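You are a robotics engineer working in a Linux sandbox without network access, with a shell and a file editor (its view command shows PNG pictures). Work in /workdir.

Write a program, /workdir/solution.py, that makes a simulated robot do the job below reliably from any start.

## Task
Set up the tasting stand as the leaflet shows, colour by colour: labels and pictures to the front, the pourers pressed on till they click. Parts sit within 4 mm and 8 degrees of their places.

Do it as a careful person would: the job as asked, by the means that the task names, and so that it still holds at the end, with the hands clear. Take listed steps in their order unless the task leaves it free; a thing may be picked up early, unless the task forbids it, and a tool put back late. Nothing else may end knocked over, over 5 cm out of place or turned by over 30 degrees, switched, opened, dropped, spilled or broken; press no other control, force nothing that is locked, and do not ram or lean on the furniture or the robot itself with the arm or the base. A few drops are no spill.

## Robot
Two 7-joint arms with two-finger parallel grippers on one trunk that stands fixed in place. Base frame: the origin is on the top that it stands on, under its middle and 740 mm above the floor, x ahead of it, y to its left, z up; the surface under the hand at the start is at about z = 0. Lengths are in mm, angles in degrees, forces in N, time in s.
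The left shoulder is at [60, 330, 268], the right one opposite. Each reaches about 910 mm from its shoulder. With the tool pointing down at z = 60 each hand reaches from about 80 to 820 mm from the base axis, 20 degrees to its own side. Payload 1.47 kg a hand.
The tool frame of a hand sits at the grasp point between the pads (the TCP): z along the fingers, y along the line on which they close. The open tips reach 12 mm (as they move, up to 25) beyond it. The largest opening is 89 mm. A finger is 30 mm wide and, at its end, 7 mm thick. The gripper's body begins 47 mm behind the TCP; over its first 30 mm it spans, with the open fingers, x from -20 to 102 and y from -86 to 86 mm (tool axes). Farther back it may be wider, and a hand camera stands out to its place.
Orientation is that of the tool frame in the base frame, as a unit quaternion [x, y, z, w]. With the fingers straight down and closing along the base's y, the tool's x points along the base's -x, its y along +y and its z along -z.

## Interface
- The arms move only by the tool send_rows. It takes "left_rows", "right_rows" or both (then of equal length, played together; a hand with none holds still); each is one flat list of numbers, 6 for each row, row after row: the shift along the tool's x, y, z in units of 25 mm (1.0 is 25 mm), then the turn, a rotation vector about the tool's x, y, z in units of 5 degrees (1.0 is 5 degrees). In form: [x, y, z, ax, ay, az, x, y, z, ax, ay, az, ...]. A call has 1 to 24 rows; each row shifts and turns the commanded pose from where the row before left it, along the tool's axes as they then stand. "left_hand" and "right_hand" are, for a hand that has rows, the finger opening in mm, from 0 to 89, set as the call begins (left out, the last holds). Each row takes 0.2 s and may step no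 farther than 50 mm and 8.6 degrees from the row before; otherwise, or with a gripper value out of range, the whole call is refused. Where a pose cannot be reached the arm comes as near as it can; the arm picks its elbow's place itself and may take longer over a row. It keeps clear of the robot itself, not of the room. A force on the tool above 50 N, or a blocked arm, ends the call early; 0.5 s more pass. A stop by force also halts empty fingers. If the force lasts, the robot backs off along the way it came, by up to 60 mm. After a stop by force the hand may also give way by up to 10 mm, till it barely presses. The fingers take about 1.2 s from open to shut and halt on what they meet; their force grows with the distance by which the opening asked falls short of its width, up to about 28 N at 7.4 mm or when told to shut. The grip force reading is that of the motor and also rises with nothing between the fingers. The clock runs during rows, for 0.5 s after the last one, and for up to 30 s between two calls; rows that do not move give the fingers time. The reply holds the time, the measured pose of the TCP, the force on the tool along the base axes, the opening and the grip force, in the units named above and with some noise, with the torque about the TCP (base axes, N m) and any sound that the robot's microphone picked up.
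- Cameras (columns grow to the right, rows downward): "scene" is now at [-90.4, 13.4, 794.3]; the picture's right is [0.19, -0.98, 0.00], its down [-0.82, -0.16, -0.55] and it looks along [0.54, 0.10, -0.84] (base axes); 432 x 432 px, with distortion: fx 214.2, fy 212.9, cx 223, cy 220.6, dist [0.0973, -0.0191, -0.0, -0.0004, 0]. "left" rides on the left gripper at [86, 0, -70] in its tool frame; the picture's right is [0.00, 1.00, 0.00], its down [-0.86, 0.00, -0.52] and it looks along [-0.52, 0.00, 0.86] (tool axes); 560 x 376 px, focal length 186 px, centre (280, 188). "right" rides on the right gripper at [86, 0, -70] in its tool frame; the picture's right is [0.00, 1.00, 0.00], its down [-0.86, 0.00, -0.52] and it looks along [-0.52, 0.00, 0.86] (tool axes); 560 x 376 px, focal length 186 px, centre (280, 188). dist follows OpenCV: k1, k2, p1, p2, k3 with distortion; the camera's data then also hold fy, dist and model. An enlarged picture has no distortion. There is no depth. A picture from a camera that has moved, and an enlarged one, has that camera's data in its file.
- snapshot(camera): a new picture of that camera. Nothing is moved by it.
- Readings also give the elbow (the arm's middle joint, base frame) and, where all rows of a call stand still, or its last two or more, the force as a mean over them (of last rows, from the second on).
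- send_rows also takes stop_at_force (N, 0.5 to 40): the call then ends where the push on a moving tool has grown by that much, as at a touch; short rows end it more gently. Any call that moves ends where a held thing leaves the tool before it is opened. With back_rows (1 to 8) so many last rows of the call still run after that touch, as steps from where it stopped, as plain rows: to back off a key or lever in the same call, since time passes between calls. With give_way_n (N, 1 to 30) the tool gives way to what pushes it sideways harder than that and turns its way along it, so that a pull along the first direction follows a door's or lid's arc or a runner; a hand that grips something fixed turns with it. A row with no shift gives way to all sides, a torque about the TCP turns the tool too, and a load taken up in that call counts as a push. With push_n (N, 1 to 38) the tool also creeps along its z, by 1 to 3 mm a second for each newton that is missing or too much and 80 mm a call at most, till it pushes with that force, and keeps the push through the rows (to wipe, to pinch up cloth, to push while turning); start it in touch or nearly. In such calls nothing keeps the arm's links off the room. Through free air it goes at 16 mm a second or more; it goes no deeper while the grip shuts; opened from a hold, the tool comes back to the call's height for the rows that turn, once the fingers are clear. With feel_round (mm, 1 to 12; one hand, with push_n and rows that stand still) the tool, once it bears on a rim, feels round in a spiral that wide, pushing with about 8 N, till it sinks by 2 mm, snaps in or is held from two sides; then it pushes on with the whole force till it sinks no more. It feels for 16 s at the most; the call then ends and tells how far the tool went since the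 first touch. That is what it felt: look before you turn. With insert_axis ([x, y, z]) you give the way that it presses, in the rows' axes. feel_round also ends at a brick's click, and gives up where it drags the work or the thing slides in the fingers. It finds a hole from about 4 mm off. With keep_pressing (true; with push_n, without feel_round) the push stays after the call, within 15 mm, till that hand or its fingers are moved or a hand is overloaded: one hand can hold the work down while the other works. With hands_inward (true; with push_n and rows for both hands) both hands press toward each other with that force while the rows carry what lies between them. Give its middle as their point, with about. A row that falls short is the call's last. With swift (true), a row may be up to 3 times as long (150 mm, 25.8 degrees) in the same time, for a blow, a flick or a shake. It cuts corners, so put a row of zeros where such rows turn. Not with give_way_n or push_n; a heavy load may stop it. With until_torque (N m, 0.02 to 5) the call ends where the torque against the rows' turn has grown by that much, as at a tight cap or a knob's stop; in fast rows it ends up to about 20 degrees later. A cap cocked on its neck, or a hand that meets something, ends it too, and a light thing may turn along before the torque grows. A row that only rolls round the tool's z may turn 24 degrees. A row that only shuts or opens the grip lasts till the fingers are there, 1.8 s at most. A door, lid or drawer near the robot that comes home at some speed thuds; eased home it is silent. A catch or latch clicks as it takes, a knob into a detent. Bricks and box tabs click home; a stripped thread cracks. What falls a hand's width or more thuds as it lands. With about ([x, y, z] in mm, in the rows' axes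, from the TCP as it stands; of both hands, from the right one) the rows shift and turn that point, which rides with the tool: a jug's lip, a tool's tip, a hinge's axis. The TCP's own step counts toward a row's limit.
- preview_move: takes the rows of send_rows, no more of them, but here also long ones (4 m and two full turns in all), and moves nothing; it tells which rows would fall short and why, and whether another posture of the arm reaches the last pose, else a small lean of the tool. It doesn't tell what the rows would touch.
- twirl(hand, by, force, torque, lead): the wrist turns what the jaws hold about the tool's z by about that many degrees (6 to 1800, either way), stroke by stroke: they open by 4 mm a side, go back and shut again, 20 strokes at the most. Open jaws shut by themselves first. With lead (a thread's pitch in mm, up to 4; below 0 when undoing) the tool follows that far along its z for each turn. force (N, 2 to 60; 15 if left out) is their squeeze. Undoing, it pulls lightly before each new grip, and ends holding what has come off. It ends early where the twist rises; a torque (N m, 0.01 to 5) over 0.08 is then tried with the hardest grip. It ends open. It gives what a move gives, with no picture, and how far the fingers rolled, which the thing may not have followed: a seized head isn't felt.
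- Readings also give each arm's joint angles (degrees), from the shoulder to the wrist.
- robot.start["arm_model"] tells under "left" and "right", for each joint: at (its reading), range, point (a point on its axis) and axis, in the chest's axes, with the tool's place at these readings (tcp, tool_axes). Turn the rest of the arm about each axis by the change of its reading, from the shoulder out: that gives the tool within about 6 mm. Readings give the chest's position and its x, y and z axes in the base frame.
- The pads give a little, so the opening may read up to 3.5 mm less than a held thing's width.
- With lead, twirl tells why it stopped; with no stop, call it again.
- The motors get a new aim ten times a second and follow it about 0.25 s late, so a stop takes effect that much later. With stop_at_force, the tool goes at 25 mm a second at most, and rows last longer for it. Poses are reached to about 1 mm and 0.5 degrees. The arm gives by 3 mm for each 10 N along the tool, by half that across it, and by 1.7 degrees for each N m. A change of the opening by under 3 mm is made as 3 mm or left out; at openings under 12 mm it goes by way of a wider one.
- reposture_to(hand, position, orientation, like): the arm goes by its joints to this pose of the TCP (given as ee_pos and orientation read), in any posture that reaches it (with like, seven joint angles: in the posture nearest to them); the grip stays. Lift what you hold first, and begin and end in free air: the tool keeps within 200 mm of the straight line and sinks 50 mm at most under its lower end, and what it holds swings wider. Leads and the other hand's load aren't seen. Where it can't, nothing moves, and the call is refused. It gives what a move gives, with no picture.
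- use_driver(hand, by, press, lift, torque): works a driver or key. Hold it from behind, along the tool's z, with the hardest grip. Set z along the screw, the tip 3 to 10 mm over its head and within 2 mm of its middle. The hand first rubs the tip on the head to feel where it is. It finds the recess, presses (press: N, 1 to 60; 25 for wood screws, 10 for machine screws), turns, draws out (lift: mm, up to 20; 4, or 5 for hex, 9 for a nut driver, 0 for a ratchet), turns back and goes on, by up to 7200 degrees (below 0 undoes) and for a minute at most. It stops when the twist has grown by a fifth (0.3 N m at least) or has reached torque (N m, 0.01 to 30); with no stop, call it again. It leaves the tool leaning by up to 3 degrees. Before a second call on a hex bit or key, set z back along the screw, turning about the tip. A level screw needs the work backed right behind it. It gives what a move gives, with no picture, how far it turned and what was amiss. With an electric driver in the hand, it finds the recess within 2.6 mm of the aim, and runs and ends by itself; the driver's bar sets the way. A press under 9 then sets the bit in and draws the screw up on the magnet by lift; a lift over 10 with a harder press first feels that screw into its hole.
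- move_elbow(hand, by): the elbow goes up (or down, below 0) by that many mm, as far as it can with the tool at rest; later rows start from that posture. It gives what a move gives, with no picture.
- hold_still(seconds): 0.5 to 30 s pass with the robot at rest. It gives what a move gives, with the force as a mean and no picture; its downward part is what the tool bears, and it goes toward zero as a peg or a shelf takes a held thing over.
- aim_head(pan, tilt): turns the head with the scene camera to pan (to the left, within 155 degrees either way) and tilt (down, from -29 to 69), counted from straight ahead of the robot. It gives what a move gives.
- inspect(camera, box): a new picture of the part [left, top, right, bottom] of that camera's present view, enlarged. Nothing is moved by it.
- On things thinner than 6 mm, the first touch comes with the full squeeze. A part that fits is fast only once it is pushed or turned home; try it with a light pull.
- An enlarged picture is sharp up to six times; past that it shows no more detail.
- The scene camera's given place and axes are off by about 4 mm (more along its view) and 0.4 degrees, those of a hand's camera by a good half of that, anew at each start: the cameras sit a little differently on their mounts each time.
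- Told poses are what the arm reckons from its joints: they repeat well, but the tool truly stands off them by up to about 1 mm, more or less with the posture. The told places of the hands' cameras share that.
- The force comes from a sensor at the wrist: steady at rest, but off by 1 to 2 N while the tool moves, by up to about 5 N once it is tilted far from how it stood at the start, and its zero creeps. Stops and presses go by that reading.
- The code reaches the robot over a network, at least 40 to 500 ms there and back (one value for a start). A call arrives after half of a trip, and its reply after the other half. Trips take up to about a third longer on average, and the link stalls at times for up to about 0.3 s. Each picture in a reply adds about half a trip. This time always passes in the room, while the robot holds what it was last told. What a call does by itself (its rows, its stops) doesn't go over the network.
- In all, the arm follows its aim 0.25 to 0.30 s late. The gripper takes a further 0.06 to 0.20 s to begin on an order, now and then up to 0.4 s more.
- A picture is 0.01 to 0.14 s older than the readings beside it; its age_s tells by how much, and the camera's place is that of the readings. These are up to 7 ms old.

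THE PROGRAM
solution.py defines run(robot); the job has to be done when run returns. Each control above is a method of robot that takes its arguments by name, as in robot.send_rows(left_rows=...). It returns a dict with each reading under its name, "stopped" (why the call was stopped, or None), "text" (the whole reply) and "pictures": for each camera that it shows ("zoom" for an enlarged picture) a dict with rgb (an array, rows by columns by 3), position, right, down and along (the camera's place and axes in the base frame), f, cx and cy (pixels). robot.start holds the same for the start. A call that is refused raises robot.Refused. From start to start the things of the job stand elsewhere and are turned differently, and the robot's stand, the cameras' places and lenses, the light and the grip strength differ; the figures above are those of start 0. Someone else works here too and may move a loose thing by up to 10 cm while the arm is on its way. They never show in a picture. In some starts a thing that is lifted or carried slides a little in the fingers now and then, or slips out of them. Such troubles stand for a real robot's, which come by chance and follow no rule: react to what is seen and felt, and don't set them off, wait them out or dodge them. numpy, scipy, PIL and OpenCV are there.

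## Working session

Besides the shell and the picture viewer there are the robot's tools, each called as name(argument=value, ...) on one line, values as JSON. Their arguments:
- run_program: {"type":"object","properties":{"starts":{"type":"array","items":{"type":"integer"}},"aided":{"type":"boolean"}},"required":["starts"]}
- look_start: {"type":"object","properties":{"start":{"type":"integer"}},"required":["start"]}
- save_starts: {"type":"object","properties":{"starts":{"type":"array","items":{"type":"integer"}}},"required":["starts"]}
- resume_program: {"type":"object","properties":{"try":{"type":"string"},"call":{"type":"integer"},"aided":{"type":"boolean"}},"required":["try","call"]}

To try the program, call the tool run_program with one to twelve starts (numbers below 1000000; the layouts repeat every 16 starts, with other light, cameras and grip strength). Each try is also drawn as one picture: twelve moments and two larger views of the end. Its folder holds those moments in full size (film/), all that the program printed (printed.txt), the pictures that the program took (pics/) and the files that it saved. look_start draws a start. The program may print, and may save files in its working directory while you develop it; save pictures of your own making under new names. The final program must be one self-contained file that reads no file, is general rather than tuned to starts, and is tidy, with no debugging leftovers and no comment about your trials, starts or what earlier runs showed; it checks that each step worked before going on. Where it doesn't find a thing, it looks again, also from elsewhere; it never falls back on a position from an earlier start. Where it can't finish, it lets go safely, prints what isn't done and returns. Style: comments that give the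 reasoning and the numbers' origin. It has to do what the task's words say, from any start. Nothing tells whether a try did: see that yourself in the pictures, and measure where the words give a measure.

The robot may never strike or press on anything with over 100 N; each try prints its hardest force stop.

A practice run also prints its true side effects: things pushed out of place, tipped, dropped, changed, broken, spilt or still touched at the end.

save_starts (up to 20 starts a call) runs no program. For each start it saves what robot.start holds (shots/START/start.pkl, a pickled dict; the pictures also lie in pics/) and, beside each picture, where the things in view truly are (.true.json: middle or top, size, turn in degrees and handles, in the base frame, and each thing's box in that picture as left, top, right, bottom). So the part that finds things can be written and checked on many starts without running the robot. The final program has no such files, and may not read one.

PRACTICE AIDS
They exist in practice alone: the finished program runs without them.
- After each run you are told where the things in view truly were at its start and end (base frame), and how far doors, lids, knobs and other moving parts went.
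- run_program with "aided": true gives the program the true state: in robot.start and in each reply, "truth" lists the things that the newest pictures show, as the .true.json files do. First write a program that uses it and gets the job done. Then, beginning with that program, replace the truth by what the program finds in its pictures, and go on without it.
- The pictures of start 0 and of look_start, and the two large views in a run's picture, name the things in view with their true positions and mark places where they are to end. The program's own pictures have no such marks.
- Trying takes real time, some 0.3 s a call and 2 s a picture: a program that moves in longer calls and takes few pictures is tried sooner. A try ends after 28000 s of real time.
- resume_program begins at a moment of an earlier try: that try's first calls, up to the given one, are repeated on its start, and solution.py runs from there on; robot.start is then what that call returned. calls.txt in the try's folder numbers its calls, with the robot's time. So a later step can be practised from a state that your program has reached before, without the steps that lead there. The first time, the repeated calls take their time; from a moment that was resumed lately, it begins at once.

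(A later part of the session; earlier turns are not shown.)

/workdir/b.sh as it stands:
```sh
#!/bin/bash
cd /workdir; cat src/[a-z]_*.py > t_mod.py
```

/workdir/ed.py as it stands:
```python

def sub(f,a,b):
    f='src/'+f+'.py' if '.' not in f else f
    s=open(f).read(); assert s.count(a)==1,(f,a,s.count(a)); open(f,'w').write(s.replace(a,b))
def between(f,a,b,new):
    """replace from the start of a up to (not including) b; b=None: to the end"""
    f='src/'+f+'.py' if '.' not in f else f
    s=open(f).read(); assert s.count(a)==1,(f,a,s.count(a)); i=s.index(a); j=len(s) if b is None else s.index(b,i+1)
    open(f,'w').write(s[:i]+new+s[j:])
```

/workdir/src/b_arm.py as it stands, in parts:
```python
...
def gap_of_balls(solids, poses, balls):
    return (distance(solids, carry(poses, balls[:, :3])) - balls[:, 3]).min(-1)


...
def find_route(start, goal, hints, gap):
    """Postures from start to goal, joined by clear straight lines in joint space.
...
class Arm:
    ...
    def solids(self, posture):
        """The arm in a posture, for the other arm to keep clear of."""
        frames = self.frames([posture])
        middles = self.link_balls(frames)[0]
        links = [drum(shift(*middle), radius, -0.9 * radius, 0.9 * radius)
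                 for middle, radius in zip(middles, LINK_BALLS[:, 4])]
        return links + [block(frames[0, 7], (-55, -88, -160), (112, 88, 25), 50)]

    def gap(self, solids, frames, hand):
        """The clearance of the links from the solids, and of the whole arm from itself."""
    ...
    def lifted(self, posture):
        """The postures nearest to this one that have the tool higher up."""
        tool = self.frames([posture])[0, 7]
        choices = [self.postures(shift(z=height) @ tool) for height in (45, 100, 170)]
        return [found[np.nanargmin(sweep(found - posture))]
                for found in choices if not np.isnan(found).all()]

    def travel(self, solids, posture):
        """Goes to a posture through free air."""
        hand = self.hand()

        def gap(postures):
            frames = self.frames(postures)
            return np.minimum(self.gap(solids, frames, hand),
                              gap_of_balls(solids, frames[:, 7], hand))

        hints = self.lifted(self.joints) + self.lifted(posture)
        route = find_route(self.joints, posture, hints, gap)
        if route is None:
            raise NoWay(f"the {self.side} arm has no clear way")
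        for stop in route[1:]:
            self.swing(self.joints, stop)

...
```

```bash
                 + slant_price(part, goals[0] @ grasps[0])
                 + RANDOM.uniform(0, 0.5 * part.failures), width)
                for grasps, prices, width in grasp_families(type(part))]
    top = np.concatenate(part.pieces(0))[:, 2].max()
    best = Transfer(budget, *[None] * 7)
    for grasps, prices, width in sorted(families, key=lambda family: family[1].min()):
        if prices.min() + 0.7 > best.cost:      # the arm's postures cost about that at least
            break
        # The tips come forward as the fingers shut, and must still clear the ground then.
        clear = np.min([gap_of_balls(ground, pose @ grasps, hand_balls(width))
                        for pose in (part.pose, goals[0])], 0) > 1.5
        if not clear.any():
            continue
        grasps, margins = grasps[clear], (9, 6, 4, 2.5)
        prices = prices[clear] + [
            tightness(hand_gap(round_part, part.pose @ grasps, width + 2 * margin))
            + tightness(np.array(margin)) for margin in margins]
        on_stand = tightness(gap_of_balls([body.world.stand_solid()], goals[0] @ grasps,
                                          hand_balls(width)))
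        margin, member = np.unravel_index((prices + on_stand).argmin(), prices.shape)
        price, grasp, opening = prices[margin, member], grasps[member], width + 2 * margins[margin]
        if price + 0.7 > best.cost:
            continue
        pick, places = part.pose @ grasp, goals @ grasp
        hand = np.r_[hand_balls(opening), part.balls(inverse(grasp))]
        rise = max(top + 25 - carry(pick, hand_balls(width)[:8, :3])[:, 2].min(), 50)
        place_prices = goal_prices + tightness(hand_gap(round_goals, places, width + RELEASE))
        for arm in body.arms:
            posture, cost = arm.reach(obstacles[arm], [raised(pick, rise), pick], hand)
            cost = price + cost / 2 + 0.3 * (arm is not body.working)
            if cost < best.cost:
                number, more = best_place(arm, obstacles[arm], places, hand, place_prices)
                if cost + more < best.cost:
                    best = Transfer(cost + more, arm, grasp, width, opening, rise, posture,
                                    goals[number])
    return best if best.arm else None


def bare_goals(world, part, tip):
    """Poses for a part, tipped that way, on a few bare spots of the table, and their prices."""
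    depth, width = TABLE_SIZE
    spots = carry(world.room, grid(range(120 - depth, -200, 20), range(200, width - 120, 20), [0]))
    feet = [drum(shift(SHOULDER[0], side * SHOULDER[1]), 170, 0, 300) for side in (1, -1)]
    gaps = distance(world.things([part]) + feet, spots + (0, 0, BOARD_TOP + 5))
    # A board does as well as the table, but not its edge.
    edges = np.abs(distance([block(board, (*-np.array(BOARD_HALF), -500), (*BOARD_HALF, 500))
                             for board in world.boards], spots))
    prices = 3 * (1 - gaps / 95).clip(0) ** 2 + length(spots - part.middle) / 800
    needed = part.height / 2 + 10 if lean(tip) > 20 else 35
    prices[(gaps < needed + 15) | (edges < needed)] = np.inf
    places = []
    while len(places) < 5 and prices.min() < np.inf:
        best = prices.argmin()
        places.append(grid(*spots[best, :2, None], range(0, 360, 30), [prices[best]]))
        prices[length(spots - spots[best]) < 110] = np.inf
    if not places:
        raise Setback("there is no bare spot on the table")
    places = np.concatenate(places)
    poses = on_table(places) @ tip @ shift(z=-part.height / 2)
    return part.lowered(poses, world.floor), places[:, 3]


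def plan_standing_up(body, part, budget=14):
    return plan_transfer(body, part, *bare_goals(body.world, part, np.eye(4)), budget)


def plan_laying_out(body, part, budget=14):
    """A transfer that lays a part down where, and turned so that, it is easy to stand up."""
    flat = abs(part.pose[2, 1]) > 0.7 and isinstance(part, Tile)
    goals, prices = bare_goals(body.world, part, part.rests[int(flat)])
    # That takes a hand which leans toward the part's top, and so can turn it up by 90 degrees.
    middles = carry(goals, [(0, 0, part.height / 2)])[:, 0] + (0, 0, 20)
    tools = shift(*middles.T) @ spin("z", heading(goals[:, :, 2])) @ spin("y", 30) @ spin("x", 180)
    solids, hand = body.world.solids([part]), hand_balls(FULL_OPEN)
    prices += tightness(hand_gap(body.world.things([part]), tools, FULL_OPEN))
    prices += [min(arm.reach(solids, [tool], hand)[1] for arm in body.arms) / 2 for tool in tools]
    return plan_transfer(body, part, goals, prices, budget)


''')
between('f_plan','def nearby(','def hand_gap','''def nearby(solids, places):
    """The solids that a hand at one of these places could meet."""
    return [solid for solid in solids if distance([solid], places).min() < 260] or solids[:1]


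''')
EOF
python /tmp/e.py; git init -q . 2>/dev/null; mv src/h_job.py /tmp/h_job_old.py
cat > src/h_look.py <<'EOF'
# ------------------------------------------------------------------------------ looking

GOOD_FIT = 0.33     # outlines fit by 0.4 to 0.8 in the right pose, and by under 0.3 in thin air
STAND_FIT = 0.55    # the stand's edges are crisper: they fit by about 0.8
PRINTED = 0.045     # print_on gives 0.056 and more for a label, 0.036 at most for a plain face
# From where the table is looked over: a place on it, compass direction and slope.
SURVEY = {"left": ((-480, 900, 180, 66), (-250, 880, -90, 75), (-550, 880, -90, 75),
                   (-560, 940, 90, 75), (-330, 940, 90, 75)),
          "right": ((-400, 300, -90, 75), (-480, 400, 180, 66), (-250, 380, 90, 75),
                    (-550, 380, 90, 75))}


class Lookout:
    """Finds things with the hand cameras, and keeps the world up to date."""

    def __init__(self, body):
        self.body, self.world = body, body.world

    def tour(self, arms, stops):
        """Yields the camera at each stop (target, direction, slope, distance) that is in reach."""
        for stop in stops:
            try:
                yield self.body.look_from(arms, *stop)
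            except NoWay:
                continue

    def find_surroundings(self):
        """Finds the walls first, so that the arms can keep clear of them."""
        world, body = self.world, self.body
        views = []
        for arm, camera in body.cameras.items():
            views.append(View(camera, body.link.readings["pictures"][arm.side]))
            camera.learn_cast(views[-1:])
        world.leaflet, _ = find_leaflet(views)
        # The easel stands against the back wall; that does as the room for a look at the wall.
        world.room, world.doubt = world.leaflet @ spin("z", 90) @ shift(103, -575), 50
        for arm, along in zip(body.arms[::-1], (350, 720)):
            eye, target = carry(world.room, [(-450, along, 440), (-100, along, 100)])
            eyes = eye + grid((-50, 0, 50), (-50, 0, 50), (0, 50))
            camera = body.aim([arm], target, eyes, length(eyes - eye) / 100)
            views.append(View(camera, camera.snapshot()))
        world.room, _ = find_room(views, world.room)
        world.room, world.doubt = fit_room(views, world)[0], 20

    def look_over_table(self, arm, turn=0):
        room = self.world.room
        stops = [(carry(room, [(x, y, 0)])[0], heading(room[:, 0]) + direction + turn, slope, 430)
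                 for x, y, direction, slope in SURVEY[arm.side]]
        return [camera.wide_view() for camera in self.tour(self.body.either(arm), stops)]

    def look_round(self, place):
        """Wide views of a place on the table from three sides."""
        arm = self.body.working
        turn = heading(arm.shoulder - place) + RANDOM.uniform(-20, 20)
        stops = [(place * (1, 1, 0), turn + side, 64, 330) for side in (110, 0, -110)]
        return [camera.wide_view() for camera in self.tour(self.body.either(arm), stops)]

    def calibrate(self, arm, views):
        """Learns how a camera sits on its hand, from views of the stand from several sides."""
        world, camera = self.world, self.body.cameras[arm]
        middle = carry(world.stand, [(0, 0, STAND_TOP)])[0]
        stops = [(middle, heading(arm.shoulder - middle) + turn, slope, 200)
                 for turn, slope in ((70, 60), (-70, 60), (180, 75))]
        views = [view for view in views if view.camera is camera]
        views += [camera.close_view(corners(world.stand_solid())) for _ in self.tour([arm], stops)]
        world.stand, _ = fit_stand(views, world.stand, world.screens()[1:], (6, 4, 3), [camera])

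    def survey(self):
        """Finds the stand, the boards and the parts."""
        world, body = self.world, self.body
        views, cameras = [], list(body.cameras.values())
        for turn in (0, 45):
            views += [view for arm in body.arms for view in self.look_over_table(arm, turn)]
            for camera in cameras:
                camera.seat = np.eye(4)
                camera.learn_cast([view for view in views if view.camera is camera])
            world.room, world.doubt = fit_room(views, world)[0], 8
            world.stand, _ = find_stand(views, world.room)
            world.stand, share = fit_stand(views, world.stand, (), (12, 8, 5, 4), cameras)
            log('survey stand', round(share, 2))
            if share > STAND_FIT:
                break
        else:
            raise Setback("the stand was not found")
        world.columns = read_columns(views, world.stand)
        world.boards = find_boards(views, world.room)
        find_parts(views, world, world.parts)
        tiles = np.reshape([part.middle for part in world.loose() if isinstance(part, Tile)], (-1, 3))
        racks = np.array([board @ spin("z", turn) for board in world.boards for turn in (0, 180)])
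        off_rails = length(carry(inverse(racks), tiles)[..., :2] - RAILS.mean(0)).sum(1)
        world.rack, world.surveyed = racks[off_rails.argmin()], True
        for arm in body.arms[::-1]:
            self.calibrate(arm, views)

    def gone(self, views):
        """The parts whose colour these views don't show where they were."""
        shares = {part: colour_share(part, views, self.world)
                  for part in self.world.parts if part.pose is not None}
        log('gone', sorted((round(float(s), 2), str(p)) for p, s in shares.items() if s == s)[:3], sum(s == s for s in shares.values()))
        return [part for part, share in shares.items() if share < 0.08]

    def glance(self, camera):
        """Makes sure that the loose things round the hand are still where they were."""
        gone = [part for part in self.gone([View(camera, camera.snapshot())]) if not part.column]
        if gone:
            raise Setback("; ".join(str(part.lose("has been moved")) for part in gone))

    def take_stock(self, views):
        """Finds the stand and the missing parts anew, as far as these views show them."""
        world = self.world
        top = carry(world.stand, grid(COLUMNS, (SLOT_Y, POCKET_Y), [STAND_TOP]))
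        on_stand = [view for view in views if view.sees(top, ()).mean() > 0.7]
        if on_stand:
            _, before = fit_stand(on_stand, world.stand, world.screens()[1:])
            log('stock stand', round(before, 2))
            if before < STAND_FIT:
                pose, share = fit_stand(on_stand, find_stand(views, world.room)[0], (), (12, 8, 5, 3))
                if share > before + 0.1:
                    world.move_stand(pose)
        for part in self.gone(views):
            if not part.column:
                print(part.lose("has been moved"))
        find_parts(views, world, [part for part in world.parts if part.pose is None])

    def search(self, wanted):
        """Looks for missing parts where they were last; for the wanted one all over the table."""
        for part in self.world.parts:
            place, part.last_place = part.last_place, None
            if part.pose is None and place is not None:
                self.take_stock(self.look_round(place))
        for arm in self.body.either(self.body.working):
            if wanted.pose is None:
                self.take_stock(self.look_over_table(arm, RANDOM.uniform(-60, 60)))
        if wanted.pose is None:
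            raise Setback(f"the {wanted} was not found")

    def close_views(self, part, arm, directions, slope):
        stops = [(part.middle, direction, slope, 130 + 0.6 * part.height)
                 for direction in directions]
        return [camera.close_view(np.concatenate(part.pieces(22)))
                for camera in self.tour(self.body.either(arm), stops)]

    def study(self, part, arm):
        """Finds a part's exact pose, and its front, from two opposite sides."""
        world = self.world
        sides = heading(part.pose[:, 2]) + np.array([90, -90])
        if part.upright:        # over a corner, so that two faces show each time
            sides = heading(part.pose[:, 1]) + 40 + np.arange(0, 360, part.symmetry or 10)
        side = sides[np.abs(wrap(sides - heading(arm.shoulder - part.middle) - 90)).argmin()]
        views = self.close_views(part, arm, (side, side + 180), 50 if part.upright else 58)
        layers = [colour_layers(view, part.colour, world, [part]) for view in views]
        hints = [part.pose] if world.column_under(part) else []
        pose, merit = pin_down(part, views, layers, world, part.middle, hints)
        log('study', part, round(merit, 2), part.debug)
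        if merit < GOOD_FIT:
            raise part.lose("is not where it was")
        part.pose = pose
        if part.label is not None:
            self.find_front(part, arm, views)
        return views

    def find_front(self, part, arm, views):
        """Turns the part's pose till its -y side is the printed one, the right way up."""
        screens = self.world.screens([part])
        poses = part.pose @ spin("z", np.arange(0, 360, part.symmetry))
        untried = list(range(len(poses)))
        while True:
            prints = np.array([print_on(part.label, pose, views, screens) for pose in poses])
            log('prints', prints.round(3))
            if (prints > PRINTED).any():
                break
            if not part.upright:    # it may lie on its front; that shows once it stands
                return
            if not untried:
                raise Setback(f"the front of the {part} doesn't show")
            side = max(untried, key=lambda side: np.nan_to_num(prints[side], nan=1))
            untried.remove(side)
            views += self.close_views(part, arm, [heading(-poses[side][:, 1])], 42)
        front = poses[np.nanargmax(prints)]
        if isinstance(part, Tile):
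            log('header', print_on(part.header, front, views, screens))
            blank = print_on(part.header, front, views, screens) < 0.6 * PRINTED
            part.pose = front @ shift(z=part.height) @ spin("y", 180) if blank else front
        elif part.upright:
            part.pose = front

    def inspect(self):
        """Looks at the stand from the front. What isn't seen in its seat counts as loose again."""
        world = self.world
        arms = self.body.either(self.body.working)
        for half in (-70, 70):
            parts = [part for part in world.parts
                     if part.column and world.columns[part.column] * half > 0]
            if not parts:
                continue
            stop = carry(world.stand, [(half, 0, 80)])[0], heading(-world.stand[:, 1]), 50, 250
            points = np.concatenate([piece for part in parts for piece in part.pieces(10)])
            for camera in self.tour(arms, [stop]):
                views = [camera.close_view(points)]
                for part in parts:
                    screens = world.screens([part])
                    pose, share = fit_part(part, views, part.pose, screens, (1, 1, 1, 0, 0, 2), (3, 2))
                    plain = part.label is not None and print_on(part.label, pose, views, screens) < 0.6 * PRINTED
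                    log('inspect', part, round(share, 2), part.label is not None and round(float(print_on(part.label, pose, views, screens)), 3), round(float(colour_share(part, views, world)), 2))
                    if share < GOOD_FIT or plain:
                        print(f"the {part} doesn't look right in its seat")
                        part.column = None


EOF
cat > src/i_hand.py <<'EOF'
# ----------------------------------------------------------------------------- handling

TOUCH = 4           # the force reading wavers by 1 to 2 N while the tool moves
SEATED = 2.0        # a part that ends higher than this over its seat's floor has caught on something
HARDEST_PRESS = 40  # push fits take up to 35 N, and the robot stops itself at 50


def press(arm):
    """Pushes straight down, harder step by step, and eases off. Tells whether it clicked."""
    start, clicks = arm.tool, arm.link.clicks
    unloaded = arm.reading("force")[2]

    def push():
        return arm.reading("force")[2] - unloaded

    # The arm gives by 0.3 mm a newton, so a step adds 4 N. It also bends aside under the
    # load, and each step takes that back. A hand that sinks instead is sliding off.
    for _ in range(16):
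        sunk = start[2, 3] - arm.tool[2, 3]
        if arm.link.clicks > clicks or push() > HARDEST_PRESS or sunk > 6:
            break
        if arm.slide(shift(z=-sunk - 1.3) @ start)["stopped"]:
            break
    arm.slide(shift(z=0.3 * push()) @ arm.tool)
    return arm.link.clicks > clicks


def press_home(body, pourer):
    """Presses a pourer that sits on its bottle, with the fingertips beside its spout."""
    opening, shoulder = 16, 22
    tools = pourer.pose @ ALL_ROUND @ shift(z=shoulder + fingertip(opening)) @ spin("y", 180)
    prices = tightness(hand_gap(body.world.things([pourer]), tools, opening))
    for arm in body.either(body.working):
        obstacles, hand = body.obstacles(arm), hand_balls(opening)
        number, _ = best_place(arm, obstacles, tools, hand, prices)
        if number is not None:
            way = [raised(tools[number], HOVER), tools[number]]
            arm.set_fingers(opening)
            body.travel(arm, arm.reach(obstacles, way, hand)[0])
            arm.slide(raised(way[1], 10), step=5, stop_at_force=TOUCH)
            arm.slide(raised(way[1], -5), step=1.5, stop_at_force=TOUCH)
            pourer.clicked = press(arm)
            arm.slide(way[0], step=15)
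            return


class Handling:
    """One transfer of a part by one hand, from the grasp to the release."""

    def __init__(self, lookout, part, plan):
        self.lookout, self.body, self.world = lookout, lookout.body, lookout.world
        self.part, self.plan, self.origin = part, plan, part.pose
        self.arm, self.camera = plan.arm, self.body.cameras[plan.arm]

    def view_of_part(self):
        return self.camera.close_view(np.concatenate(self.part.pieces(14)))

    def take(self, views):
        """Looks once more from just above the part, then grasps and lifts it."""
        part, plan, arm = self.part, self.plan, self.arm
        screens = self.world.screens([part])
        arm.set_fingers(plan.opening)
        self.body.travel(arm, plan.posture)
        self.lookout.glance(self.camera)
        view = self.view_of_part()
        pose, share = fit_part(part, [view], part.pose, screens, (2, 2, 0.5, 0, 0, 2), (4, 2))
        log('hover', round(share, 2), untwist(inverse(part.pose) @ pose).round(1))
        if share < 0.8 * GOOD_FIT or length(pose[:3, 3] - part.pose[:3, 3]) > 3:
            raise part.lose("has been moved")
        views = [view] + [other for other in views if other.camera is self.camera]
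        freedom = (1, 1, 0.5, 0, 0, 2) if part.upright else (1, 1, 1, 2, 2, 2)
        part.pose, _ = fit_part(part, views, part.pose, screens, freedom, (2, 2))
        pick = part.pose @ plan.grasp
        arm.slide(raised(pick, plan.rise - 15), step=8, rest=2)
        reply = arm.slide(pick, step=5, stop_at_force=2 * TOUCH)
        if reply["stopped"] and length(arm.tool[:3, 3] - pick[:3, 3]) > 3:
            raise Setback(f"the fingers met something on their way to the {part}")
        arm.set_fingers(max(plan.width - 9, 0))     # the full squeeze takes 7.4 mm
        # Shutting has squared the part up between the pads; its other errors remain.
        error = untwist(inverse(arm.tool) @ pick) * (1, 0, 1, 0, 1, 0)
        arm.load, arm.hold = part, twist(error) @ inverse(plan.grasp)
        if not self.holds() or arm.opening > plan.width + 2.5:
            self.let_go()
            raise part.lose("was not between the fingers")
        arm.slide(raised(arm.tool, plan.rise), step=12)
        self.check_held()

    def holds(self):
        """The pads give by up to 3.5 mm; fingers that have shut further are empty."""
        return self.arm.opening > max(self.plan.width - 5.5, 2)

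    def check_held(self):
        part, arm = self.part, self.arm
        part.pose = arm.tool @ arm.hold
        if not self.holds():
            arm.load = None
            raise part.lose("has slipped out of the fingers")

    def look_in_hand(self):
        """Notes where the part has got to, if it has slid down or tilted between the pads."""
        part, arm = self.part, self.arm
        self.check_held()
        views, axes = [self.view_of_part()], spin("z", heading(arm.tool[:, 1]) - 90)
        _, as_taken = fit_part(part, views, part.pose, [], (0.4, 0.3, 0.4, 0, 0.5, 0), (2, 2), axes)
        pose, share = fit_part(part, views, part.pose, [], (2, 0.3, 6, 0, 6, 0), (9, 4, 2), axes)
        log('inhand', round(as_taken, 2), round(share, 2), untwist(inverse(part.pose) @ pose).round(1))
        if share > max(as_taken + 0.08, GOOD_FIT):
            part.pose, arm.hold = pose, inverse(arm.tool) @ pose

    def bring(self, goal):
        """Carries the part to just above a goal."""
        arm = self.arm
        place = goal @ inverse(arm.hold)
        way = [raised(place, HOVER), place]
        posture, cost = arm.reach(self.body.obstacles(arm), way, arm.hand())
        if cost == np.inf:
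            raise NoWay(f"the place for the {self.part} is out of reach")
        self.body.travel(arm, posture)
        self.check_held()

    def lower(self, goal, depth):
        """Lowers the part till it touches; the last so many mm of its way are narrow."""
        arm = self.arm
        arm.slide(raised(goal @ inverse(arm.hold), depth + 22), step=10)
        self.look_in_hand()
        place = goal @ inverse(arm.hold)
        arm.slide(raised(place, depth + 6), step=4, rest=2)
        arm.slide(raised(place, -4), step=1.5, stop_at_force=TOUCH)
        self.check_held()

    def let_go(self):
        part, arm = self.part, self.arm
        part.pose, arm.load = arm.tool @ arm.hold, None
        arm.set_fingers(min(self.plan.width + RELEASE, self.plan.opening))
        arm.slide(raised(arm.tool, HOVER + 15), step=15)

    def set_down(self, goal):
        self.bring(goal)
        self.lower(goal, 4)
        log('short', round(self.part.pose[2, 3] - goal[2, 3], 1))
        if self.part.pose[2, 3] - goal[2, 3] > 8:
            raise Setback(f"the {self.part} came down on something")
        self.let_go()

    def sight_seat(self, colour):
        """The goal in a column's seat, as the hand's camera sees it from just above."""
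        world, part = self.world, self.part
        turn = spin("z", heading(self.plan.goal[:, 0]) - heading(world.stand[:, 0]))
        round_seat = carry(self.plan.goal, oblong(85, 70, STAND_TOP - part.seat[1]))
        pose, share = fit_stand([self.camera.close_view(round_seat)], world.stand, world.screens()[1:])
        log('stand', round(share, 2), untwist(inverse(world.stand) @ pose).round(1))
        if share < STAND_FIT:
            world.unsure = True
            raise Setback("the stand is not where it was")
        world.move_stand(pose)
        goal = world.seat(part, colour) @ (np.eye(4) if part.symmetry else turn)
        if isinstance(part, Pourer):
            bottle = world.seated(Bottle, colour)
            pose, share = fit_part(bottle, [self.camera.close_view(bottle.pieces(15)[1])],
                                   bottle.pose, world.screens([bottle]), (1.5, 1.5, 0, 0, 0, 2), (3, 2))
            log('neck', round(share, 2), untwist(inverse(bottle.pose) @ pose).round(1))
            goal[:2, 3] = pose[:2, 3]
        return goal

    def is_down(self, goal):
        """Whether the part is on its seat's floor. It may seem high for having slid in the grip."""
        if self.part.pose[2, 3] - goal[2, 3] > SEATED:
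            self.look_in_hand()
        log('short', round(self.part.pose[2, 3] - goal[2, 3], 1))
        return self.part.pose[2, 3] - goal[2, 3] <= SEATED

    def set_in(self, colour):
        """Puts the part into its seat in that colour's column, and looks whether it is there."""
        world, part, arm = self.world, self.part, self.arm
        clicks = arm.link.clicks
        self.bring(self.plan.goal)
        for _ in range(3):
            goal = self.sight_seat(colour)
            self.lower(goal, part.depth)
            if self.is_down(goal):
                break
            reply = arm.send(np.zeros((2, 6)), push_n=10, feel_round=4, insert_axis=(-arm.tool[2, :3]).tolist())
            log('felt', [l for l in reply['text'].split('\n') if not l.startswith(('left', 'right', 'chest', 'head ', 'clock'))])
            self.check_held()
            if self.is_down(goal):
                break
            arm.slide(raised(goal @ inverse(arm.hold), HOVER), step=8)
            self.check_held()
        else:
            raise Setback(f"the {part} doesn't go into its seat")
        if isinstance(part, Pourer):
            part.clicked = arm.link.clicks > clicks or press(arm)
        self.let_go()
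        part.pose = goal
        part.pose, share = fit_part(part, [self.view_of_part()], goal, world.screens([part]),
                                    (2, 2, 1, 0, 0, 3), (3, 2))
        log('placed', round(share, 2), untwist(inverse(goal) @ part.pose).round(1))
        if share > GOOD_FIT and part.clicked == isinstance(part, Pourer):
            part.column = world.column_under(part)

    def back_out(self):
        """Frees the hand after a setback. What it still holds goes back where it came from."""
        part, arm = self.part, self.arm
        for way_out in (lambda: self.set_down(self.origin), self.set_down_here):
            try:
                arm.rise()
                if arm.load:
                    self.check_held()
                    way_out()
                break
            except Setback as setback:
                print(setback)
        # A part that has slipped out right over its goal has most likely dropped into it.
        if part.pose is None and length(part.last_place[:2] - self.plan.goal[:2, 3]) < 6:
            part.pose = self.plan.goal

    def set_down_here(self):
        arm = self.arm
        arm.slide(shift(z=-arm.tool[2, 3]) @ arm.tool, step=5, stop_at_force=TOUCH)
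        self.let_go()
        print(self.part.lose("had to be let go"))


EOF
cat > src/j_job.py <<'EOF'
# ------------------------------------------------------------------------------ the job

STEPS = (Bottle, Pourer, Cup, Tile)     # in the leaflet's order
MOST_ATTEMPTS = 10      # for one part; a lying one takes up to three if all goes well


class Job:
    def __init__(self, robot):
        self.world = World()
        self.world.parts = [kind("black" if kind is Pourer else colour)
                            for kind in STEPS for colour in COLOURS]
        self.body = Body(robot, self.world)
        self.lookout = Lookout(self.body)

    def free_columns(self, part):
        """The columns into which a part may go. A pourer fits any bottle that has none."""
        world = self.world
        if not isinstance(part, Pourer):
            return [part.colour]
        return [colour for colour in world.columns
                if world.seated(Bottle, colour) and not world.seated(Pourer, colour)]

    def plan_seating(self, part):
        goals = self.world.seat(part, self.free_columns(part)[0]) @ ALL_ROUND
        goals = goals[:1] if part.symmetry else goals
        return plan_transfer(self.body, part, goals, np.zeros(len(goals)))

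    def plan_setting_aside(self, part):
        """Stands a part on a bare spot; where that is awkward, it is first laid out for it."""
        standing_up = plan_standing_up(self.body, part)
        if part.upright or (standing_up and part.laid_out):
            return standing_up
        # From a good place, standing up costs about 4.
        budget = standing_up.cost - 4 if standing_up else BUDGET
        return (budget > 1 and plan_laying_out(self.body, part, budget)) or standing_up

    def plan(self, part, to_seat):
        """The next transfer for a part (None if no hand gets at it), and whether it seats it."""
        seating = to_seat and part.upright and self.plan_seating(part)
        return seating or self.plan_setting_aside(part), bool(seating)

    def settle_in(self, part):
        """Counts a part as seated if it already stands in its seat the right way round."""
        colour = self.world.column_under(part)
        turn = wrap(heading(part.pose[:, 0]) - heading(self.world.stand[:, 0]))
        if colour not in self.free_columns(part) or (part.symmetry and abs(turn) > 8):
            return False
        if isinstance(part, Pourer) and not part.clicked:
            press_home(self.body, part)
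            if not part.clicked:
                raise Setback(f"the {part} has not clicked")
        part.column = colour
        return True

    def advance(self, part, to_seat):
        """Takes a part once: into its seat if it can, else to where it is easier to take."""
        # The camera of the hand that will take it shares that arm's errors.
        plan, _ = self.plan(part, to_seat)
        views = self.lookout.study(part, plan.arm if plan else self.body.working)
        if self.settle_in(part):
            return
        plan, seats_it = self.plan(part, to_seat)
        part.hemmed_in = plan is None
        if part.hemmed_in:
            raise Setback(f"no hand can get at the {part}")
        handling = Handling(self.lookout, part, plan)
        try:
            handling.take(views)
            if seats_it:
                handling.set_in(self.free_columns(part)[0])
            else:
                handling.set_down(plan.goal)
                part.laid_out = not part.upright
        except Setback:
            handling.back_out()
            raise

    def in_the_way(self, part):
        """A loose part that has to be set aside before this one can be seated, or None."""
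        world = self.world
        others = [other for other in world.loose() if other.attempts < MOST_ATTEMPTS
                  and other.failures <= part.failures + 1]
        # What lies on the stand or against it blocks a seat, or is walled in as the stand fills.
        for other in others:
            outline = np.concatenate(other.pieces(0))
            gap = distance([world.stand_solid()], outline).min()
            if gap < (2 if other.upright else 25):
                return other
        near = [other for other in others
                if other is not part and length(other.middle - part.middle) < 110]
        if part.hemmed_in and near:
            part.hemmed_in = False
            return min(near, key=lambda other: length(other.middle - part.middle))
        return None

    def attempt(self, part):
        """Brings a part one move nearer to its seat, or clears the way for that."""
        world, lookout = self.world, self.lookout
        moved = part
        try:
            if world.unsure:
                world.unsure = False
                lookout.take_stock(lookout.look_round(world.stand[:3, 3]))
            lookout.search(part)
            moved = self.in_the_way(part) or part
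            self.advance(moved, to_seat=moved is part)
        except Setback as setback:
            print(setback)
            moved.failures += 1
        moved.attempts += 1

    def next_part(self):
        """The part whose turn it is. Within a step, those that stand go first and make room."""
        waiting = [part for part in self.world.parts if not part.column
                   and part.attempts < MOST_ATTEMPTS and self.free_columns(part)]
        return min(waiting, default=None, key=lambda part: (
            STEPS.index(type(part)), part.failures, part.pose is None or not part.upright))

    def work(self):
        self.lookout.find_surroundings()
        self.lookout.survey()
        while part := self.next_part():
            self.attempt(part)
            if type(self.next_part()) is not type(part):    # a step is done: check it
                self.lookout.inspect()


def run(robot):
    job = Job(robot)
    for stage in (job.work, job.body.withdraw):
        try:
            stage()
        except Setback as setback:
            print(setback)
    undone = [str(part) for part in job.world.parts if not part.column]
    print("Not done: " + ", ".join(undone) if undone else "The tasting stand is set up.")
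EOF
cat > /tmp/e.py <<'EOF'
from ed import *
s=open('src/f_plan.py').read().replace('budget=14','budget=BUDGET').replace('Transfer = namedtuple','BUDGET = 14         # a plain transfer costs about 1.5; one dearer than this is not tried\nTransfer = namedtuple'); open('src/f_plan.py','w').write(s)
sub('f_plan','''def plan_standing_up(body, part, budget=BUDGET):
    return plan_transfer(body, part, *bare_goals(body.world, part, np.eye(4)), budget)''','''def plan_standing_up(body, part):
    return plan_transfer(body, part, *bare_goals(body.world, part, np.eye(4)))''')
sub('d_world','''        self.clicked = False
''','''        self.hemmed_in = False      # whether no hand could get at it
        self.clicked = False
''')
sub('d_world','''        self.surveyed = False
''','''        self.surveyed = False
        self.unsure = False     # whether things at the stand were not as thought
''')
sub('g_body','''    def rest_posture''','''    def either(self, first):
        return [first, self.other(first)]

    def rest_posture''')
sub('g_body','''        if self.working is not arm:
            self.working = None
            self.rest(self.other(arm))''','''        if self.working is not arm:
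            self.rest(self.other(arm))''')
sub('g_body','''    def travel(self, arm, posture):''','''    def withdraw(self):
        """Takes the hands clear of the work."""
        if self.working:
            self.working.rise()
            self.rest(self.working)

    def travel(self, arm, posture):''')
sub('b_arm','''    def set_fingers(self''','''    def rise(self):
        """Lifts a hand that may be down among the parts, which stand up to 180 mm high."""
        self.slide(shift(z=np.clip(230 - self.tool[2, 3], 0, 50)) @ self.tool, step=12, rest=2)

    def set_fingers(self''')
EOF
python /tmp/e.py
cat > dev1.py <<'EOF'
def truth_near(p):
    c=[t for t in NOW if t['name'].startswith(p.colour) and t['name'].endswith(p.kind)]
    t=min(c,key=lambda t:length(p.middle-t['centre'])) if c else None
    return None if t and p.kind=='pourer' and length(p.middle-t['centre'])>40 else t
NOW=[]
np.set_printoptions(suppress=True)
_call1=Link.call
def call1(self,control,**a):
    r=_call1(self,control,**a)
    if r.get('truth'): NOW[:]=r['truth']
    for l in r.get('text','').split('\n'):
        if l.startswith('heard'): log('   >>',l[:200],'Fz',max(r['left_force'][2],r['right_force'][2]))
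    return r
Link.call=call1
_slide=Arm.slide
def slide(self,goal,*a,**k):
    r=_slide(self,goal,*a,**k); log('      off',(self.tool[:3,3]-goal[:3,3]).round(1)); return r
Arm.slide=slide
_print=print
def print(*a,**k):
    _print(*a,**k)
    if 'file' not in k: log('PRINT',*a)
def vs(p):
    t=truth_near(p) if p.pose is not None else None
    return 'err %s tilt %d/%d yaw %.0f/%.0f'%((p.middle-t['centre']).round(1),lean(p.pose),t['tilt'],xyy(p.pose)[2],t['yaw']) if t else ''
def wrapm(cls,name,before=None,after=None):
    f=getattr(cls,name)
    def g(self,*a,**k):
        old=TAG[0]; TAG[0]=name+' '+' '.join(str(x) for x in (*a,getattr(self,'part',0)) if isinstance(x,Part))
        if before: before(self,*a)
        try: r=f(self,*a,**k)
        finally: TAG[0]=old
        if after: after(self,r,*a)
        return r
    setattr(cls,name,g)
def state(job):
    w=job.world
    return dict(readings={k:v for k,v in job.body.link.readings.items() if k not in('pictures','arm_model','truth')},world={k:v for k,v in w.__dict__.items() if k!='parts'},parts=[(type(p).__name__,p.__dict__) for p in w.parts],cams=[(c.seat,c.cast) for c in job.body.cameras.values()],working=job.body.working and job.body.working.side)
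def save_state(job,*a): pickle.dump(state(job),open('views/state%04d.pk'%NC[0],'wb'))
def plan_str(part,plan):
    g=plan.grasp; return '%s cost %.1f w %d open %d tilt %.0f tcp %s goal %s lean %d'%(plan.arm.side,plan.cost,plan.width,plan.opening,180-lean(g),g[:3,3].round(),plan.goal[:3,3].round(),lean(plan.goal))
for n in('find_surroundings','look_over_table','look_round','calibrate','glance','inspect'): wrapm(Lookout,n)
wrapm(Lookout,'take_stock',save_state,lambda j,r,v:log('stock: missing',[str(p) for p in j.world.parts if p.pose is None]))
wrapm(Job,'advance',lambda j,p:(save_state(j),log('=== advance',p,'call',NC[0],'view',NV[0]+1,'cpu %d'%time.process_time())))
wrapm(Lookout,'study',None,lambda j,r,p,a:log('  studied',vs(p)))
wrapm(Handling,'take',lambda h,v:(save_state(h),log('  plan',plan_str(h.part,h.plan))))
wrapm(Handling,'look_in_hand',None,lambda h,r:log('  held',vs(h.part)))
wrapm(Handling,'set_in',None,lambda h,r,c:log('  set',vs(h.part)))
wrapm(Handling,'back_out',lambda h:log('BACK OUT'))
wrapm(Lookout,'survey',None,lambda j,r:(save_state(j),log('found',[round(float(p.debug[0]),2) if p.pose is not None else None for p in j.world.parts])))
EOF
python - <<'EOF'
from ed import *
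between('dv.py','    for p,(k,d) in zip(job.world.parts','def views_of','''    job.world.parts=[globals()[k](d['colour']) for k,d in st['parts']]
    for p,(k,d) in zip(job.world.parts,st['parts']): p.__dict__.update(d)
    for c,(seat,cast) in zip(job.body.cameras.values(),st['cams']): c.seat,c.cast=seat,cast
    job.left,job.right=job.body.arms
    job.body.working={'left':job.left,'right':job.right}.get(st['working']); job.cams=st['cams']
    return job
''')
EOF
./b.sh
cat > t7.py <<'EOF'
# offline rehearsal of the planning
from dv import *
import sys,os
def world_of(s):
    if not s.isdigit(): return restore(s)
    s=int(s); f=f'runs/sim{s}/views/state0000.pk'
    if not os.path.exists(f):
        V,c=calibrated(s,['survey']); r=FakeRobot(); r.start=V[-1].arm.link.readings; job=Job(r); w=job.world
        w.room,w.stand,w.boards,w.leaflet=c['room2'],c['stand'],c['boards'],c['leaflet']; w.surveyed=True; w.doubt=8
        w.columns=read_columns(V,w.stand); find_parts(V,w,w.parts)
        tiles = np.array([p.middle for p in w.parts if isinstance(p, Tile) and p.pose is not None]).reshape(-1, 3)
        w.rack = min((b @ spin("z", turn) for b in w.boards for turn in (0, 180)),key=lambda rack: length(carry(inverse(rack), tiles)[:, :2] - RAILS.mean(0)).sum())
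        os.makedirs(os.path.dirname(f)); pickle.dump(dict(readings=r.start,world={k:v for k,v in w.__dict__.items() if k!='parts'},parts=[(type(p).__name__,p.__dict__) for p in w.parts],cams=[(np.eye(4),0)]*2,working=None),open(f,'wb'))
    return restore(f'sim{s}')
for s in sys.argv[1:]:
    job=world_of(s); w=job.world; print('##',s); worst=0
    for a in job.body.arms: job.body.link.readings[a.side+'_joint angles']=job.body.rest_posture(a)
    while part:=job.next_part():
        if part.pose is None: print(part,'missing'); part.attempts=99; continue
        p=job.in_the_way(part) or part; t=time.time(); pl,seats=job.plan(p,p is part); p.attempts+=1; p.hemmed_in=pl is None
        if not pl: p.failures+=1; p.attempts+=2; print(p,'NO PLAN',p.middle.round(),'%.0fs'%(time.time()-t)); continue
        g=pl.grasp
        if not seats or pl.cost>3.2: print(p,p.middle.round(),'lean %d:'%lean(p.pose),'%s %.1f w%d o%d tilt %.0f roll %.0f %s -> %s lean %d'%(pl.arm.side,pl.cost,pl.width,pl.opening,180-lean(g),np.degrees(np.arcsin((p.pose@g)[2,1])),g[:3,3].round(),'seat' if seats else pl.goal[:3,3].round(),lean(pl.goal)),pl.posture.round().astype(int),'%.0fs'%(time.time()-t))
        job.body.working=pl.arm; place=pl.goal@g
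        job.body.link.readings[job.body.other(pl.arm).side+'_joint angles']=job.body.rest_posture(job.body.other(pl.arm))
        job.body.link.readings[pl.arm.side+'_joint angles']=pl.posture
        if seats: p.column=job.free_columns(p)[0]
        p.pose=pl.goal; p.laid_out=not p.upright
EOF
export OMP_NUM_THREADS=1; (python t7.py 015_start3 015_start1 0 2 5 > /tmp/a.txt 2>&1 &  python t7.py 6 9 10 15 > /tmp/b.txt 2>&1; wait); cat /tmp/a.txt /tmp/b.txt | tr -s ' '
```

```text
## 015_start3
Traceback (most recent call last):
 File "/workdir/t7.py", line 17, in <module>
 for a in job.body.arms: job.body.link.readings[a.side+'_joint angles']=job.body.rest_posture(a)
 ~~~~~~~~~~~~~~~~~~~~~^^^
 File "/workdir/t_mod.py", line 1623, in rest_posture
 gaps = arm.gap(self.world.solids(), postures, arm.hand())
 File "/workdir/t_mod.py", line 346, in gap
 outer = (distance(solids, links[:, moving]) - radii[moving]).min(1)
 ~~~~~^^^^^^^^^^^
IndexError: boolean index did not match indexed array along axis 1; size of axis is 1 but size of corresponding boolean axis is 28
## 6
Traceback (most recent call last):
 File "/workdir/t7.py", line 17, in <module>
 for a in job.body.arms: job.body.link.readings[a.side+'_joint angles']=job.body.rest_posture(a)
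 ~~~~~~~~~~~~~~~~~~~~~^^^
 File "/workdir/t_mod.py", line 1623, in rest_posture
 gaps = arm.gap(self.world.solids(), postures, arm.hand())
 File "/workdir/t_mod.py", line 346, in gap
 outer = (distance(solids, links[:, moving]) - radii[moving]).min(1)
 ~~~~~^^^^^^^^^^^
IndexError: boolean index did not match indexed array along axis 1; size of axis is 1 but size of corresponding boolean axis is 28
```

```bash
cd /workdir; cat > /tmp/e.py <<'EOF'
from ed import *
between('b_arm','    def travel(self, solids, posture):','        if route is None','''    def travel_gap(self, solids, postures):
        """The clearance of the whole arm in each posture, with the hand as it is now."""
        frames, hand = self.frames(postures), self.hand()
        return np.minimum(self.gap(solids, frames, hand), gap_of_balls(solids, frames[:, 7], hand))

    def travel(self, solids, posture):
        """Goes to a posture through free air."""
        route = find_route(self.joints, posture, self.lifted(self.joints) + self.lifted(posture),
                           functools.partial(self.travel_gap, solids))
''')
sub('g_body','arm.gap(self.world.solids(), postures, arm.hand())','arm.travel_gap(self.world.solids(), postures)')
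EOF
python /tmp/e.py; ./b.sh; cat > pl.sh <<'EOF'
#!/bin/bash
export OMP_NUM_THREADS=1; A=(); B=(); i=0; for x in "$@"; do if (( i++ % 2 )); then B+=($x); else A+=($x); fi; done
python t7.py "${A[@]}" > /tmp/a.txt 2>&1 & python t7.py "${B[@]}" > /tmp/b.txt 2>&1; wait; cat /tmp/a.txt /tmp/b.txt | tr -s ' ' | sed 's/\. / /g; s/\.\]/]/g; s/\[ /[/g'
EOF
chmod +x pl.sh; ./pl.sh 015_start3 015_start1 0 2 5 6 9 10 15
```

```text
## 015_start3
yellow bottle [356 525 17] lean 89: left 4.1 w36 o54 tilt 60 roll 2 [-15 0 42] -> [494 484 0] lean 0 [-22 6 -21 137 26 62 24] 0s
blue bottle [664 271 17] lean 89: left 4.8 w36 o54 tilt 135 roll -2 [-17 0 -3] -> [505 280 27] lean 90 [-4 22 4 144 -11 -32 -2] 1s
blue bottle [505 343 27] lean 90: left 2.7 w36 o54 tilt 45 roll 0 [-11 0 58] -> [514 483 0] lean 0 [-29 19 9 122 44 64 42] 0s
black pourer [398 -237 23] lean 87: left 5.2 w28 o46 tilt 105 roll -0 [-21 0 5] -> [464 -131 14] lean 90 [67 55 -1 57 -16 75 -64] 1s
black pourer [451 -154 14] lean 90: left 1.8 w28 o46 tilt 90 roll 0 [-16 0 10] -> [464 -131 14] lean 90 [50 37 0 89 0 53 -70] 1s
black pourer [451 -154 14] lean 90: left 1.6 w28 o46 tilt 90 roll 0 [-16 0 10] -> [464 -131 14] lean 90 [50 37 0 89 0 53 -70] 1s
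black pourer [451 -154 14] lean 90: left 1.6 w28 o46 tilt 90 roll 0 [-16 0 10] -> [464 -131 14] lean 90 [50 37 0 89 0 53 -70] 1s
black pourer [451 -154 14] lean 90: left 1.6 w28 o46 tilt 90 roll 0 [-16 0 10] -> [464 -131 14] lean 90 [50 37 0 89 0 53 -70] 1s
black pourer [451 -154 14] lean 90: left 1.6 w28 o46 tilt 90 roll 0 [-16 0 10] -> [464 -131 14] lean 90 [50 37 0 89 0 53 -70] 1s
black pourer [451 -154 14] lean 90: left 1.6 w28 o46 tilt 90 roll 0 [-16 0 10] -> [464 -131 14] lean 90 [50 37 0 89 0 53 -70] 1s
black pourer [451 -154 14] lean 90: left 1.6 w28 o46 tilt 90 roll 0 [-16 0 10] -> [464 -131 14] lean 90 [50 37 0 89 0 53 -70] 1s
black pourer [451 -154 14] lean 90: left 1.6 w28 o46 tilt 90 roll 0 [-16 0 10] -> [464 -131 14] lean 90 [50 37 0 89 0 53 -70] 1s
black pourer [451 -154 14] lean 90: left 1.6 w28 o46 tilt 90 roll 0 [-16 0 10] -> [464 -131 14] lean 90 [50 37 0 89 0 53 -70] 1s
orange cup [240 336 18] lean 83: right 5.6 w39 o57 tilt 75 roll -0 [-11 0 40] -> [448 387 9] lean 0 [66 53 21 65 -29 65 -90] 1s
## 0
yellow bottle [661 395 16] lean 90: left 7.4 w36 o48 tilt 90 roll -1 [-30 0 19] -> [178 559 18] lean 90 [19 31 -31 102 20 53 150] 1s
yellow bottle [241 559 18] lean 90: left 3.0 w36 o54 tilt 45 roll 0 [-11 0 58] -> [241 559 0] lean 0 [17 16 -51 136 -14 72 151] 0s
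orange bottle [556 580 17] lean 90: left 4.2 w36 o54 tilt 60 roll 7 [-15 0 31] -> [541 548 0] lean 0 [-59 33 29 106 19 54 51] 0s
blue bottle [652 347 17] lean 90: left 6.5 w36 o54 tilt 135 roll -1 [-20 0 -3] -> [178 559 18] lean 90 [-6 20 -3 146 -19 -31 6] 1s
blue bottle [241 559 18] lean 90: left 2.6 w36 o54 tilt 45 roll 0 [-14 0 52] -> [481 550 0] lean 0 [-19 10 -15 136 -22 74 -21] 0s
## 5
orange bottle [352 243 47] lean 62: right 3.8 w36 o54 tilt 30 roll 14 [-12 0 51] -> [299 396 9] lean 0 [47 27 18 116 -9 5 -29] 1s
blue bottle [482 200 18] lean 90: right 3.3 w36 o54 tilt 60 roll 1 [-18 0 63] -> [455 251 0] lean 0 [38 39 10 94 34 32 103] 0s
yellow bottle [637 452 17] lean 89: left 2.2 w36 o54 tilt 90 roll 1 [-12 0 30] -> [479 328 27] lean 90 [16 30 -32 107 20 48 151] 1s
yellow bottle [479 391 27] lean 90: left 2.8 w36 o54 tilt 45 roll 0 [-11 0 52] -> [479 391 9] lean 0 [-27 18 1 123 43 69 37] 0s
black pourer [348 -221 21] lean 100: left 4.2 w28 o46 tilt 105 roll -14 [-20 -5 12] -> [406 -80 14] lean 90 [65 36 5 90 -22 56 28] 1s
black pourer [406 -107 14] lean 90: left 1.6 w28 o46 tilt 90 roll 0 [-16 0 10] -> [406 -80 14] lean 90 [51 25 0 110 0 45 141] 1s
black pourer [406 -107 14] lean 90: left 1.5 w28 o46 tilt 90 roll 0 [-16 0 10] -> [392 -131 14] lean 90 [51 25 0 110 0 45 141] 1s
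black pourer [406 -107 14] lean 90: left 4.6 w28 o46 tilt 30 roll 0 [-12 0 30] -> [406 -107 0] lean 0 [-5 43 44 113 49 45 -129] 0s
orange cup [204 314 17] lean 85: right 2.6 w39 o57 tilt 105 roll -1 [-11 0 36] -> [297 343 27] lean 85 [62 52 17 66 6 68 -103] 1s
orange cup [318 355 29] lean 85: left 3.2 w39 o57 tilt 45 roll 0 [-8 0 45] -> [483 531 0] lean 0 [12 9 -28 133 13 79 6] 0s
blue cup [219 450 18] lean 85: left 5.6 w39 o57 tilt 75 roll 1 [-11 0 40] -> [243 517 0] lean 0 [27 -44 -51 167 132 -43 18] 1s
## 9
orange cup [313 190 18] lean 86: right 4.9 w39 o57 tilt 60 roll 2 [-15 0 34] -> [330 462 0] lean 0 [45 21 19 127 17 9 146] 1s
yellow bottle [685 292 18] lean 95: left 2.8 w36 o54 tilt 105 roll 2 [-11 0 34] -> [166 46 18] lean 90 [41 36 -42 105 32 40 157] 1s
yellow bottle [198 101 18] lean 90: right 3.2 w36 o54 tilt 45 roll 0 [-14 0 52] -> [198 101 0] lean 0 [59 43 13 83 0 98 12] 0s
orange bottle [612 449 17] lean 88: left 4.8 w36 o54 tilt 60 roll 9 [-18 0 53] -> [562 295 9] lean 0 [-64 49 54 97 -11 61 59] 0s
blue bottle [512 120 17] lean 89: left 3.7 w36 o54 tilt 60 roll 0 [-21 0 53] -> [531 240 9] lean 0 [30 26 5 107 -30 66 -43] 0s
black pourer [304 -186 24] lean 87: left 3.2 w28 o46 tilt 90 roll -1 [-16 0 4] -> [187 -87 14] lean 90 [55 26 13 108 -10 45 -107] 1s
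black pourer [187 -60 14] lean 90: left 5.2 w28 o46 tilt 30 roll 0 [-12 0 30] -> [190 62 0] lean 0 [48 33 3 164 -35 -73 -13] 0s
## 15
orange bottle [410 276 53] lean 60: right 2.7 w36 o54 tilt 30 roll -2 [-12 0 56] -> [476 365 9] lean 0 [43 37 19 92 11 26 135] 0s
green bottle [449 588 18] lean 89: left 4.3 w36 o54 tilt 60 roll 5 [-15 0 42] -> [450 565 0] lean 0 [-74 22 33 120 18 57 41] 0s
blue bottle [617 368 17] lean 94: left 3.4 w36 o54 tilt 120 roll -0 [-12 0 2] -> [455 468 27] lean 90 [-16 10 13 142 27 3 146] 1s
blue bottle [455 405 27] lean 90: left 3.0 w36 o54 tilt 60 roll 0 [-12 0 63] -> [455 405 9] lean 0 [-3 3 5 141 -44 47 125] 0s
## 015_start1
orange bottle [384 417 16] lean 89: left 5.4 w36 o54 tilt 60 roll -13 [-18 0 63] -> [382 400 0] lean 0 [27 -26 -62 162 18 32 -129] 0s
## 2
green bottle [350 113 17] lean 91: right 6.5 w36 o54 tilt 75 roll 3 [-29 0 84] -> [463 -157 0] lean 0 [40 21 10 115 19 46 91] 1s
black pourer NO PLAN [438 -343 19] 1s
orange tile [403 -335 30] lean 0: right 2.5 w9 o27 tilt 8 roll -0 [18 0 58] -> [441 -196 0] lean 0 [17 -19 -12 156 -17 40 80] 1s
black pourer [438 -343 19] lean 106: right 4.9 w28 o46 tilt 105 roll 14 [-20 5 7] -> [642 -288 14] lean 90 [11 5 -6 134 -9 54 56] 1s
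black pourer [628 -264 14] lean 90: right 9.3 w28 o46 tilt 30 roll 0 [-15 0 30] -> [628 -264 0] lean 0 [62 44 -44 111 -49 43 128] 0s
blue cup [12 235 18] lean 84: right 3.5 w39 o57 tilt 120 roll 0 [-12 0 30] -> [266 178 27] lean 85 [26 47 61 125 -60 11 -1] 1s
blue cup [279 200 29] lean 85: right 3.4 w39 o57 tilt 60 roll 0 [-9 0 42] -> [279 200 9] lean 0 [60 57 13 51 -7 97 10] 0s
## 6
Traceback (most recent call last):
 File "/workdir/t7.py", line 20, in <module>
 p=job.in_the_way(part) or part; t=time.time(); pl,seats=job.plan(p,p is part); p.attempts+=1; p.hemmed_in=pl is None
 ~~~~~~~~^^^^^^^^^^^^^
 File "/workdir/t_mod.py", line 2168, in plan
 return seating or self.plan_setting_aside(part), bool(seating)
 ~~~~~~~~~~~~~~~~~~~~~~~^^^^^^
 File "/workdir/t_mod.py", line 2163, in plan_setting_aside
 return (budget > 1 and plan_laying_out(self.body, part, budget)) or standing_up
 ~~~~~~~~~~~~~~~^^^^^^^^^^^^^^^^^^^^^^^^^
 File "/workdir/t_mod.py", line 1590, in plan_laying_out
 goals, prices = bare_goals(body.world, part, part.rests[int(flat)])
 ~~~~~~~~~~^^^^^^^^^^^^^^^^^^^^^^^^^^^^^^^^^^^^^^^^^
 File "/workdir/t_mod.py", line 1577, in bare_goals
 raise Setback("there is no bare spot on the table")
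t_mod.Setback: there is no bare spot on the table
```

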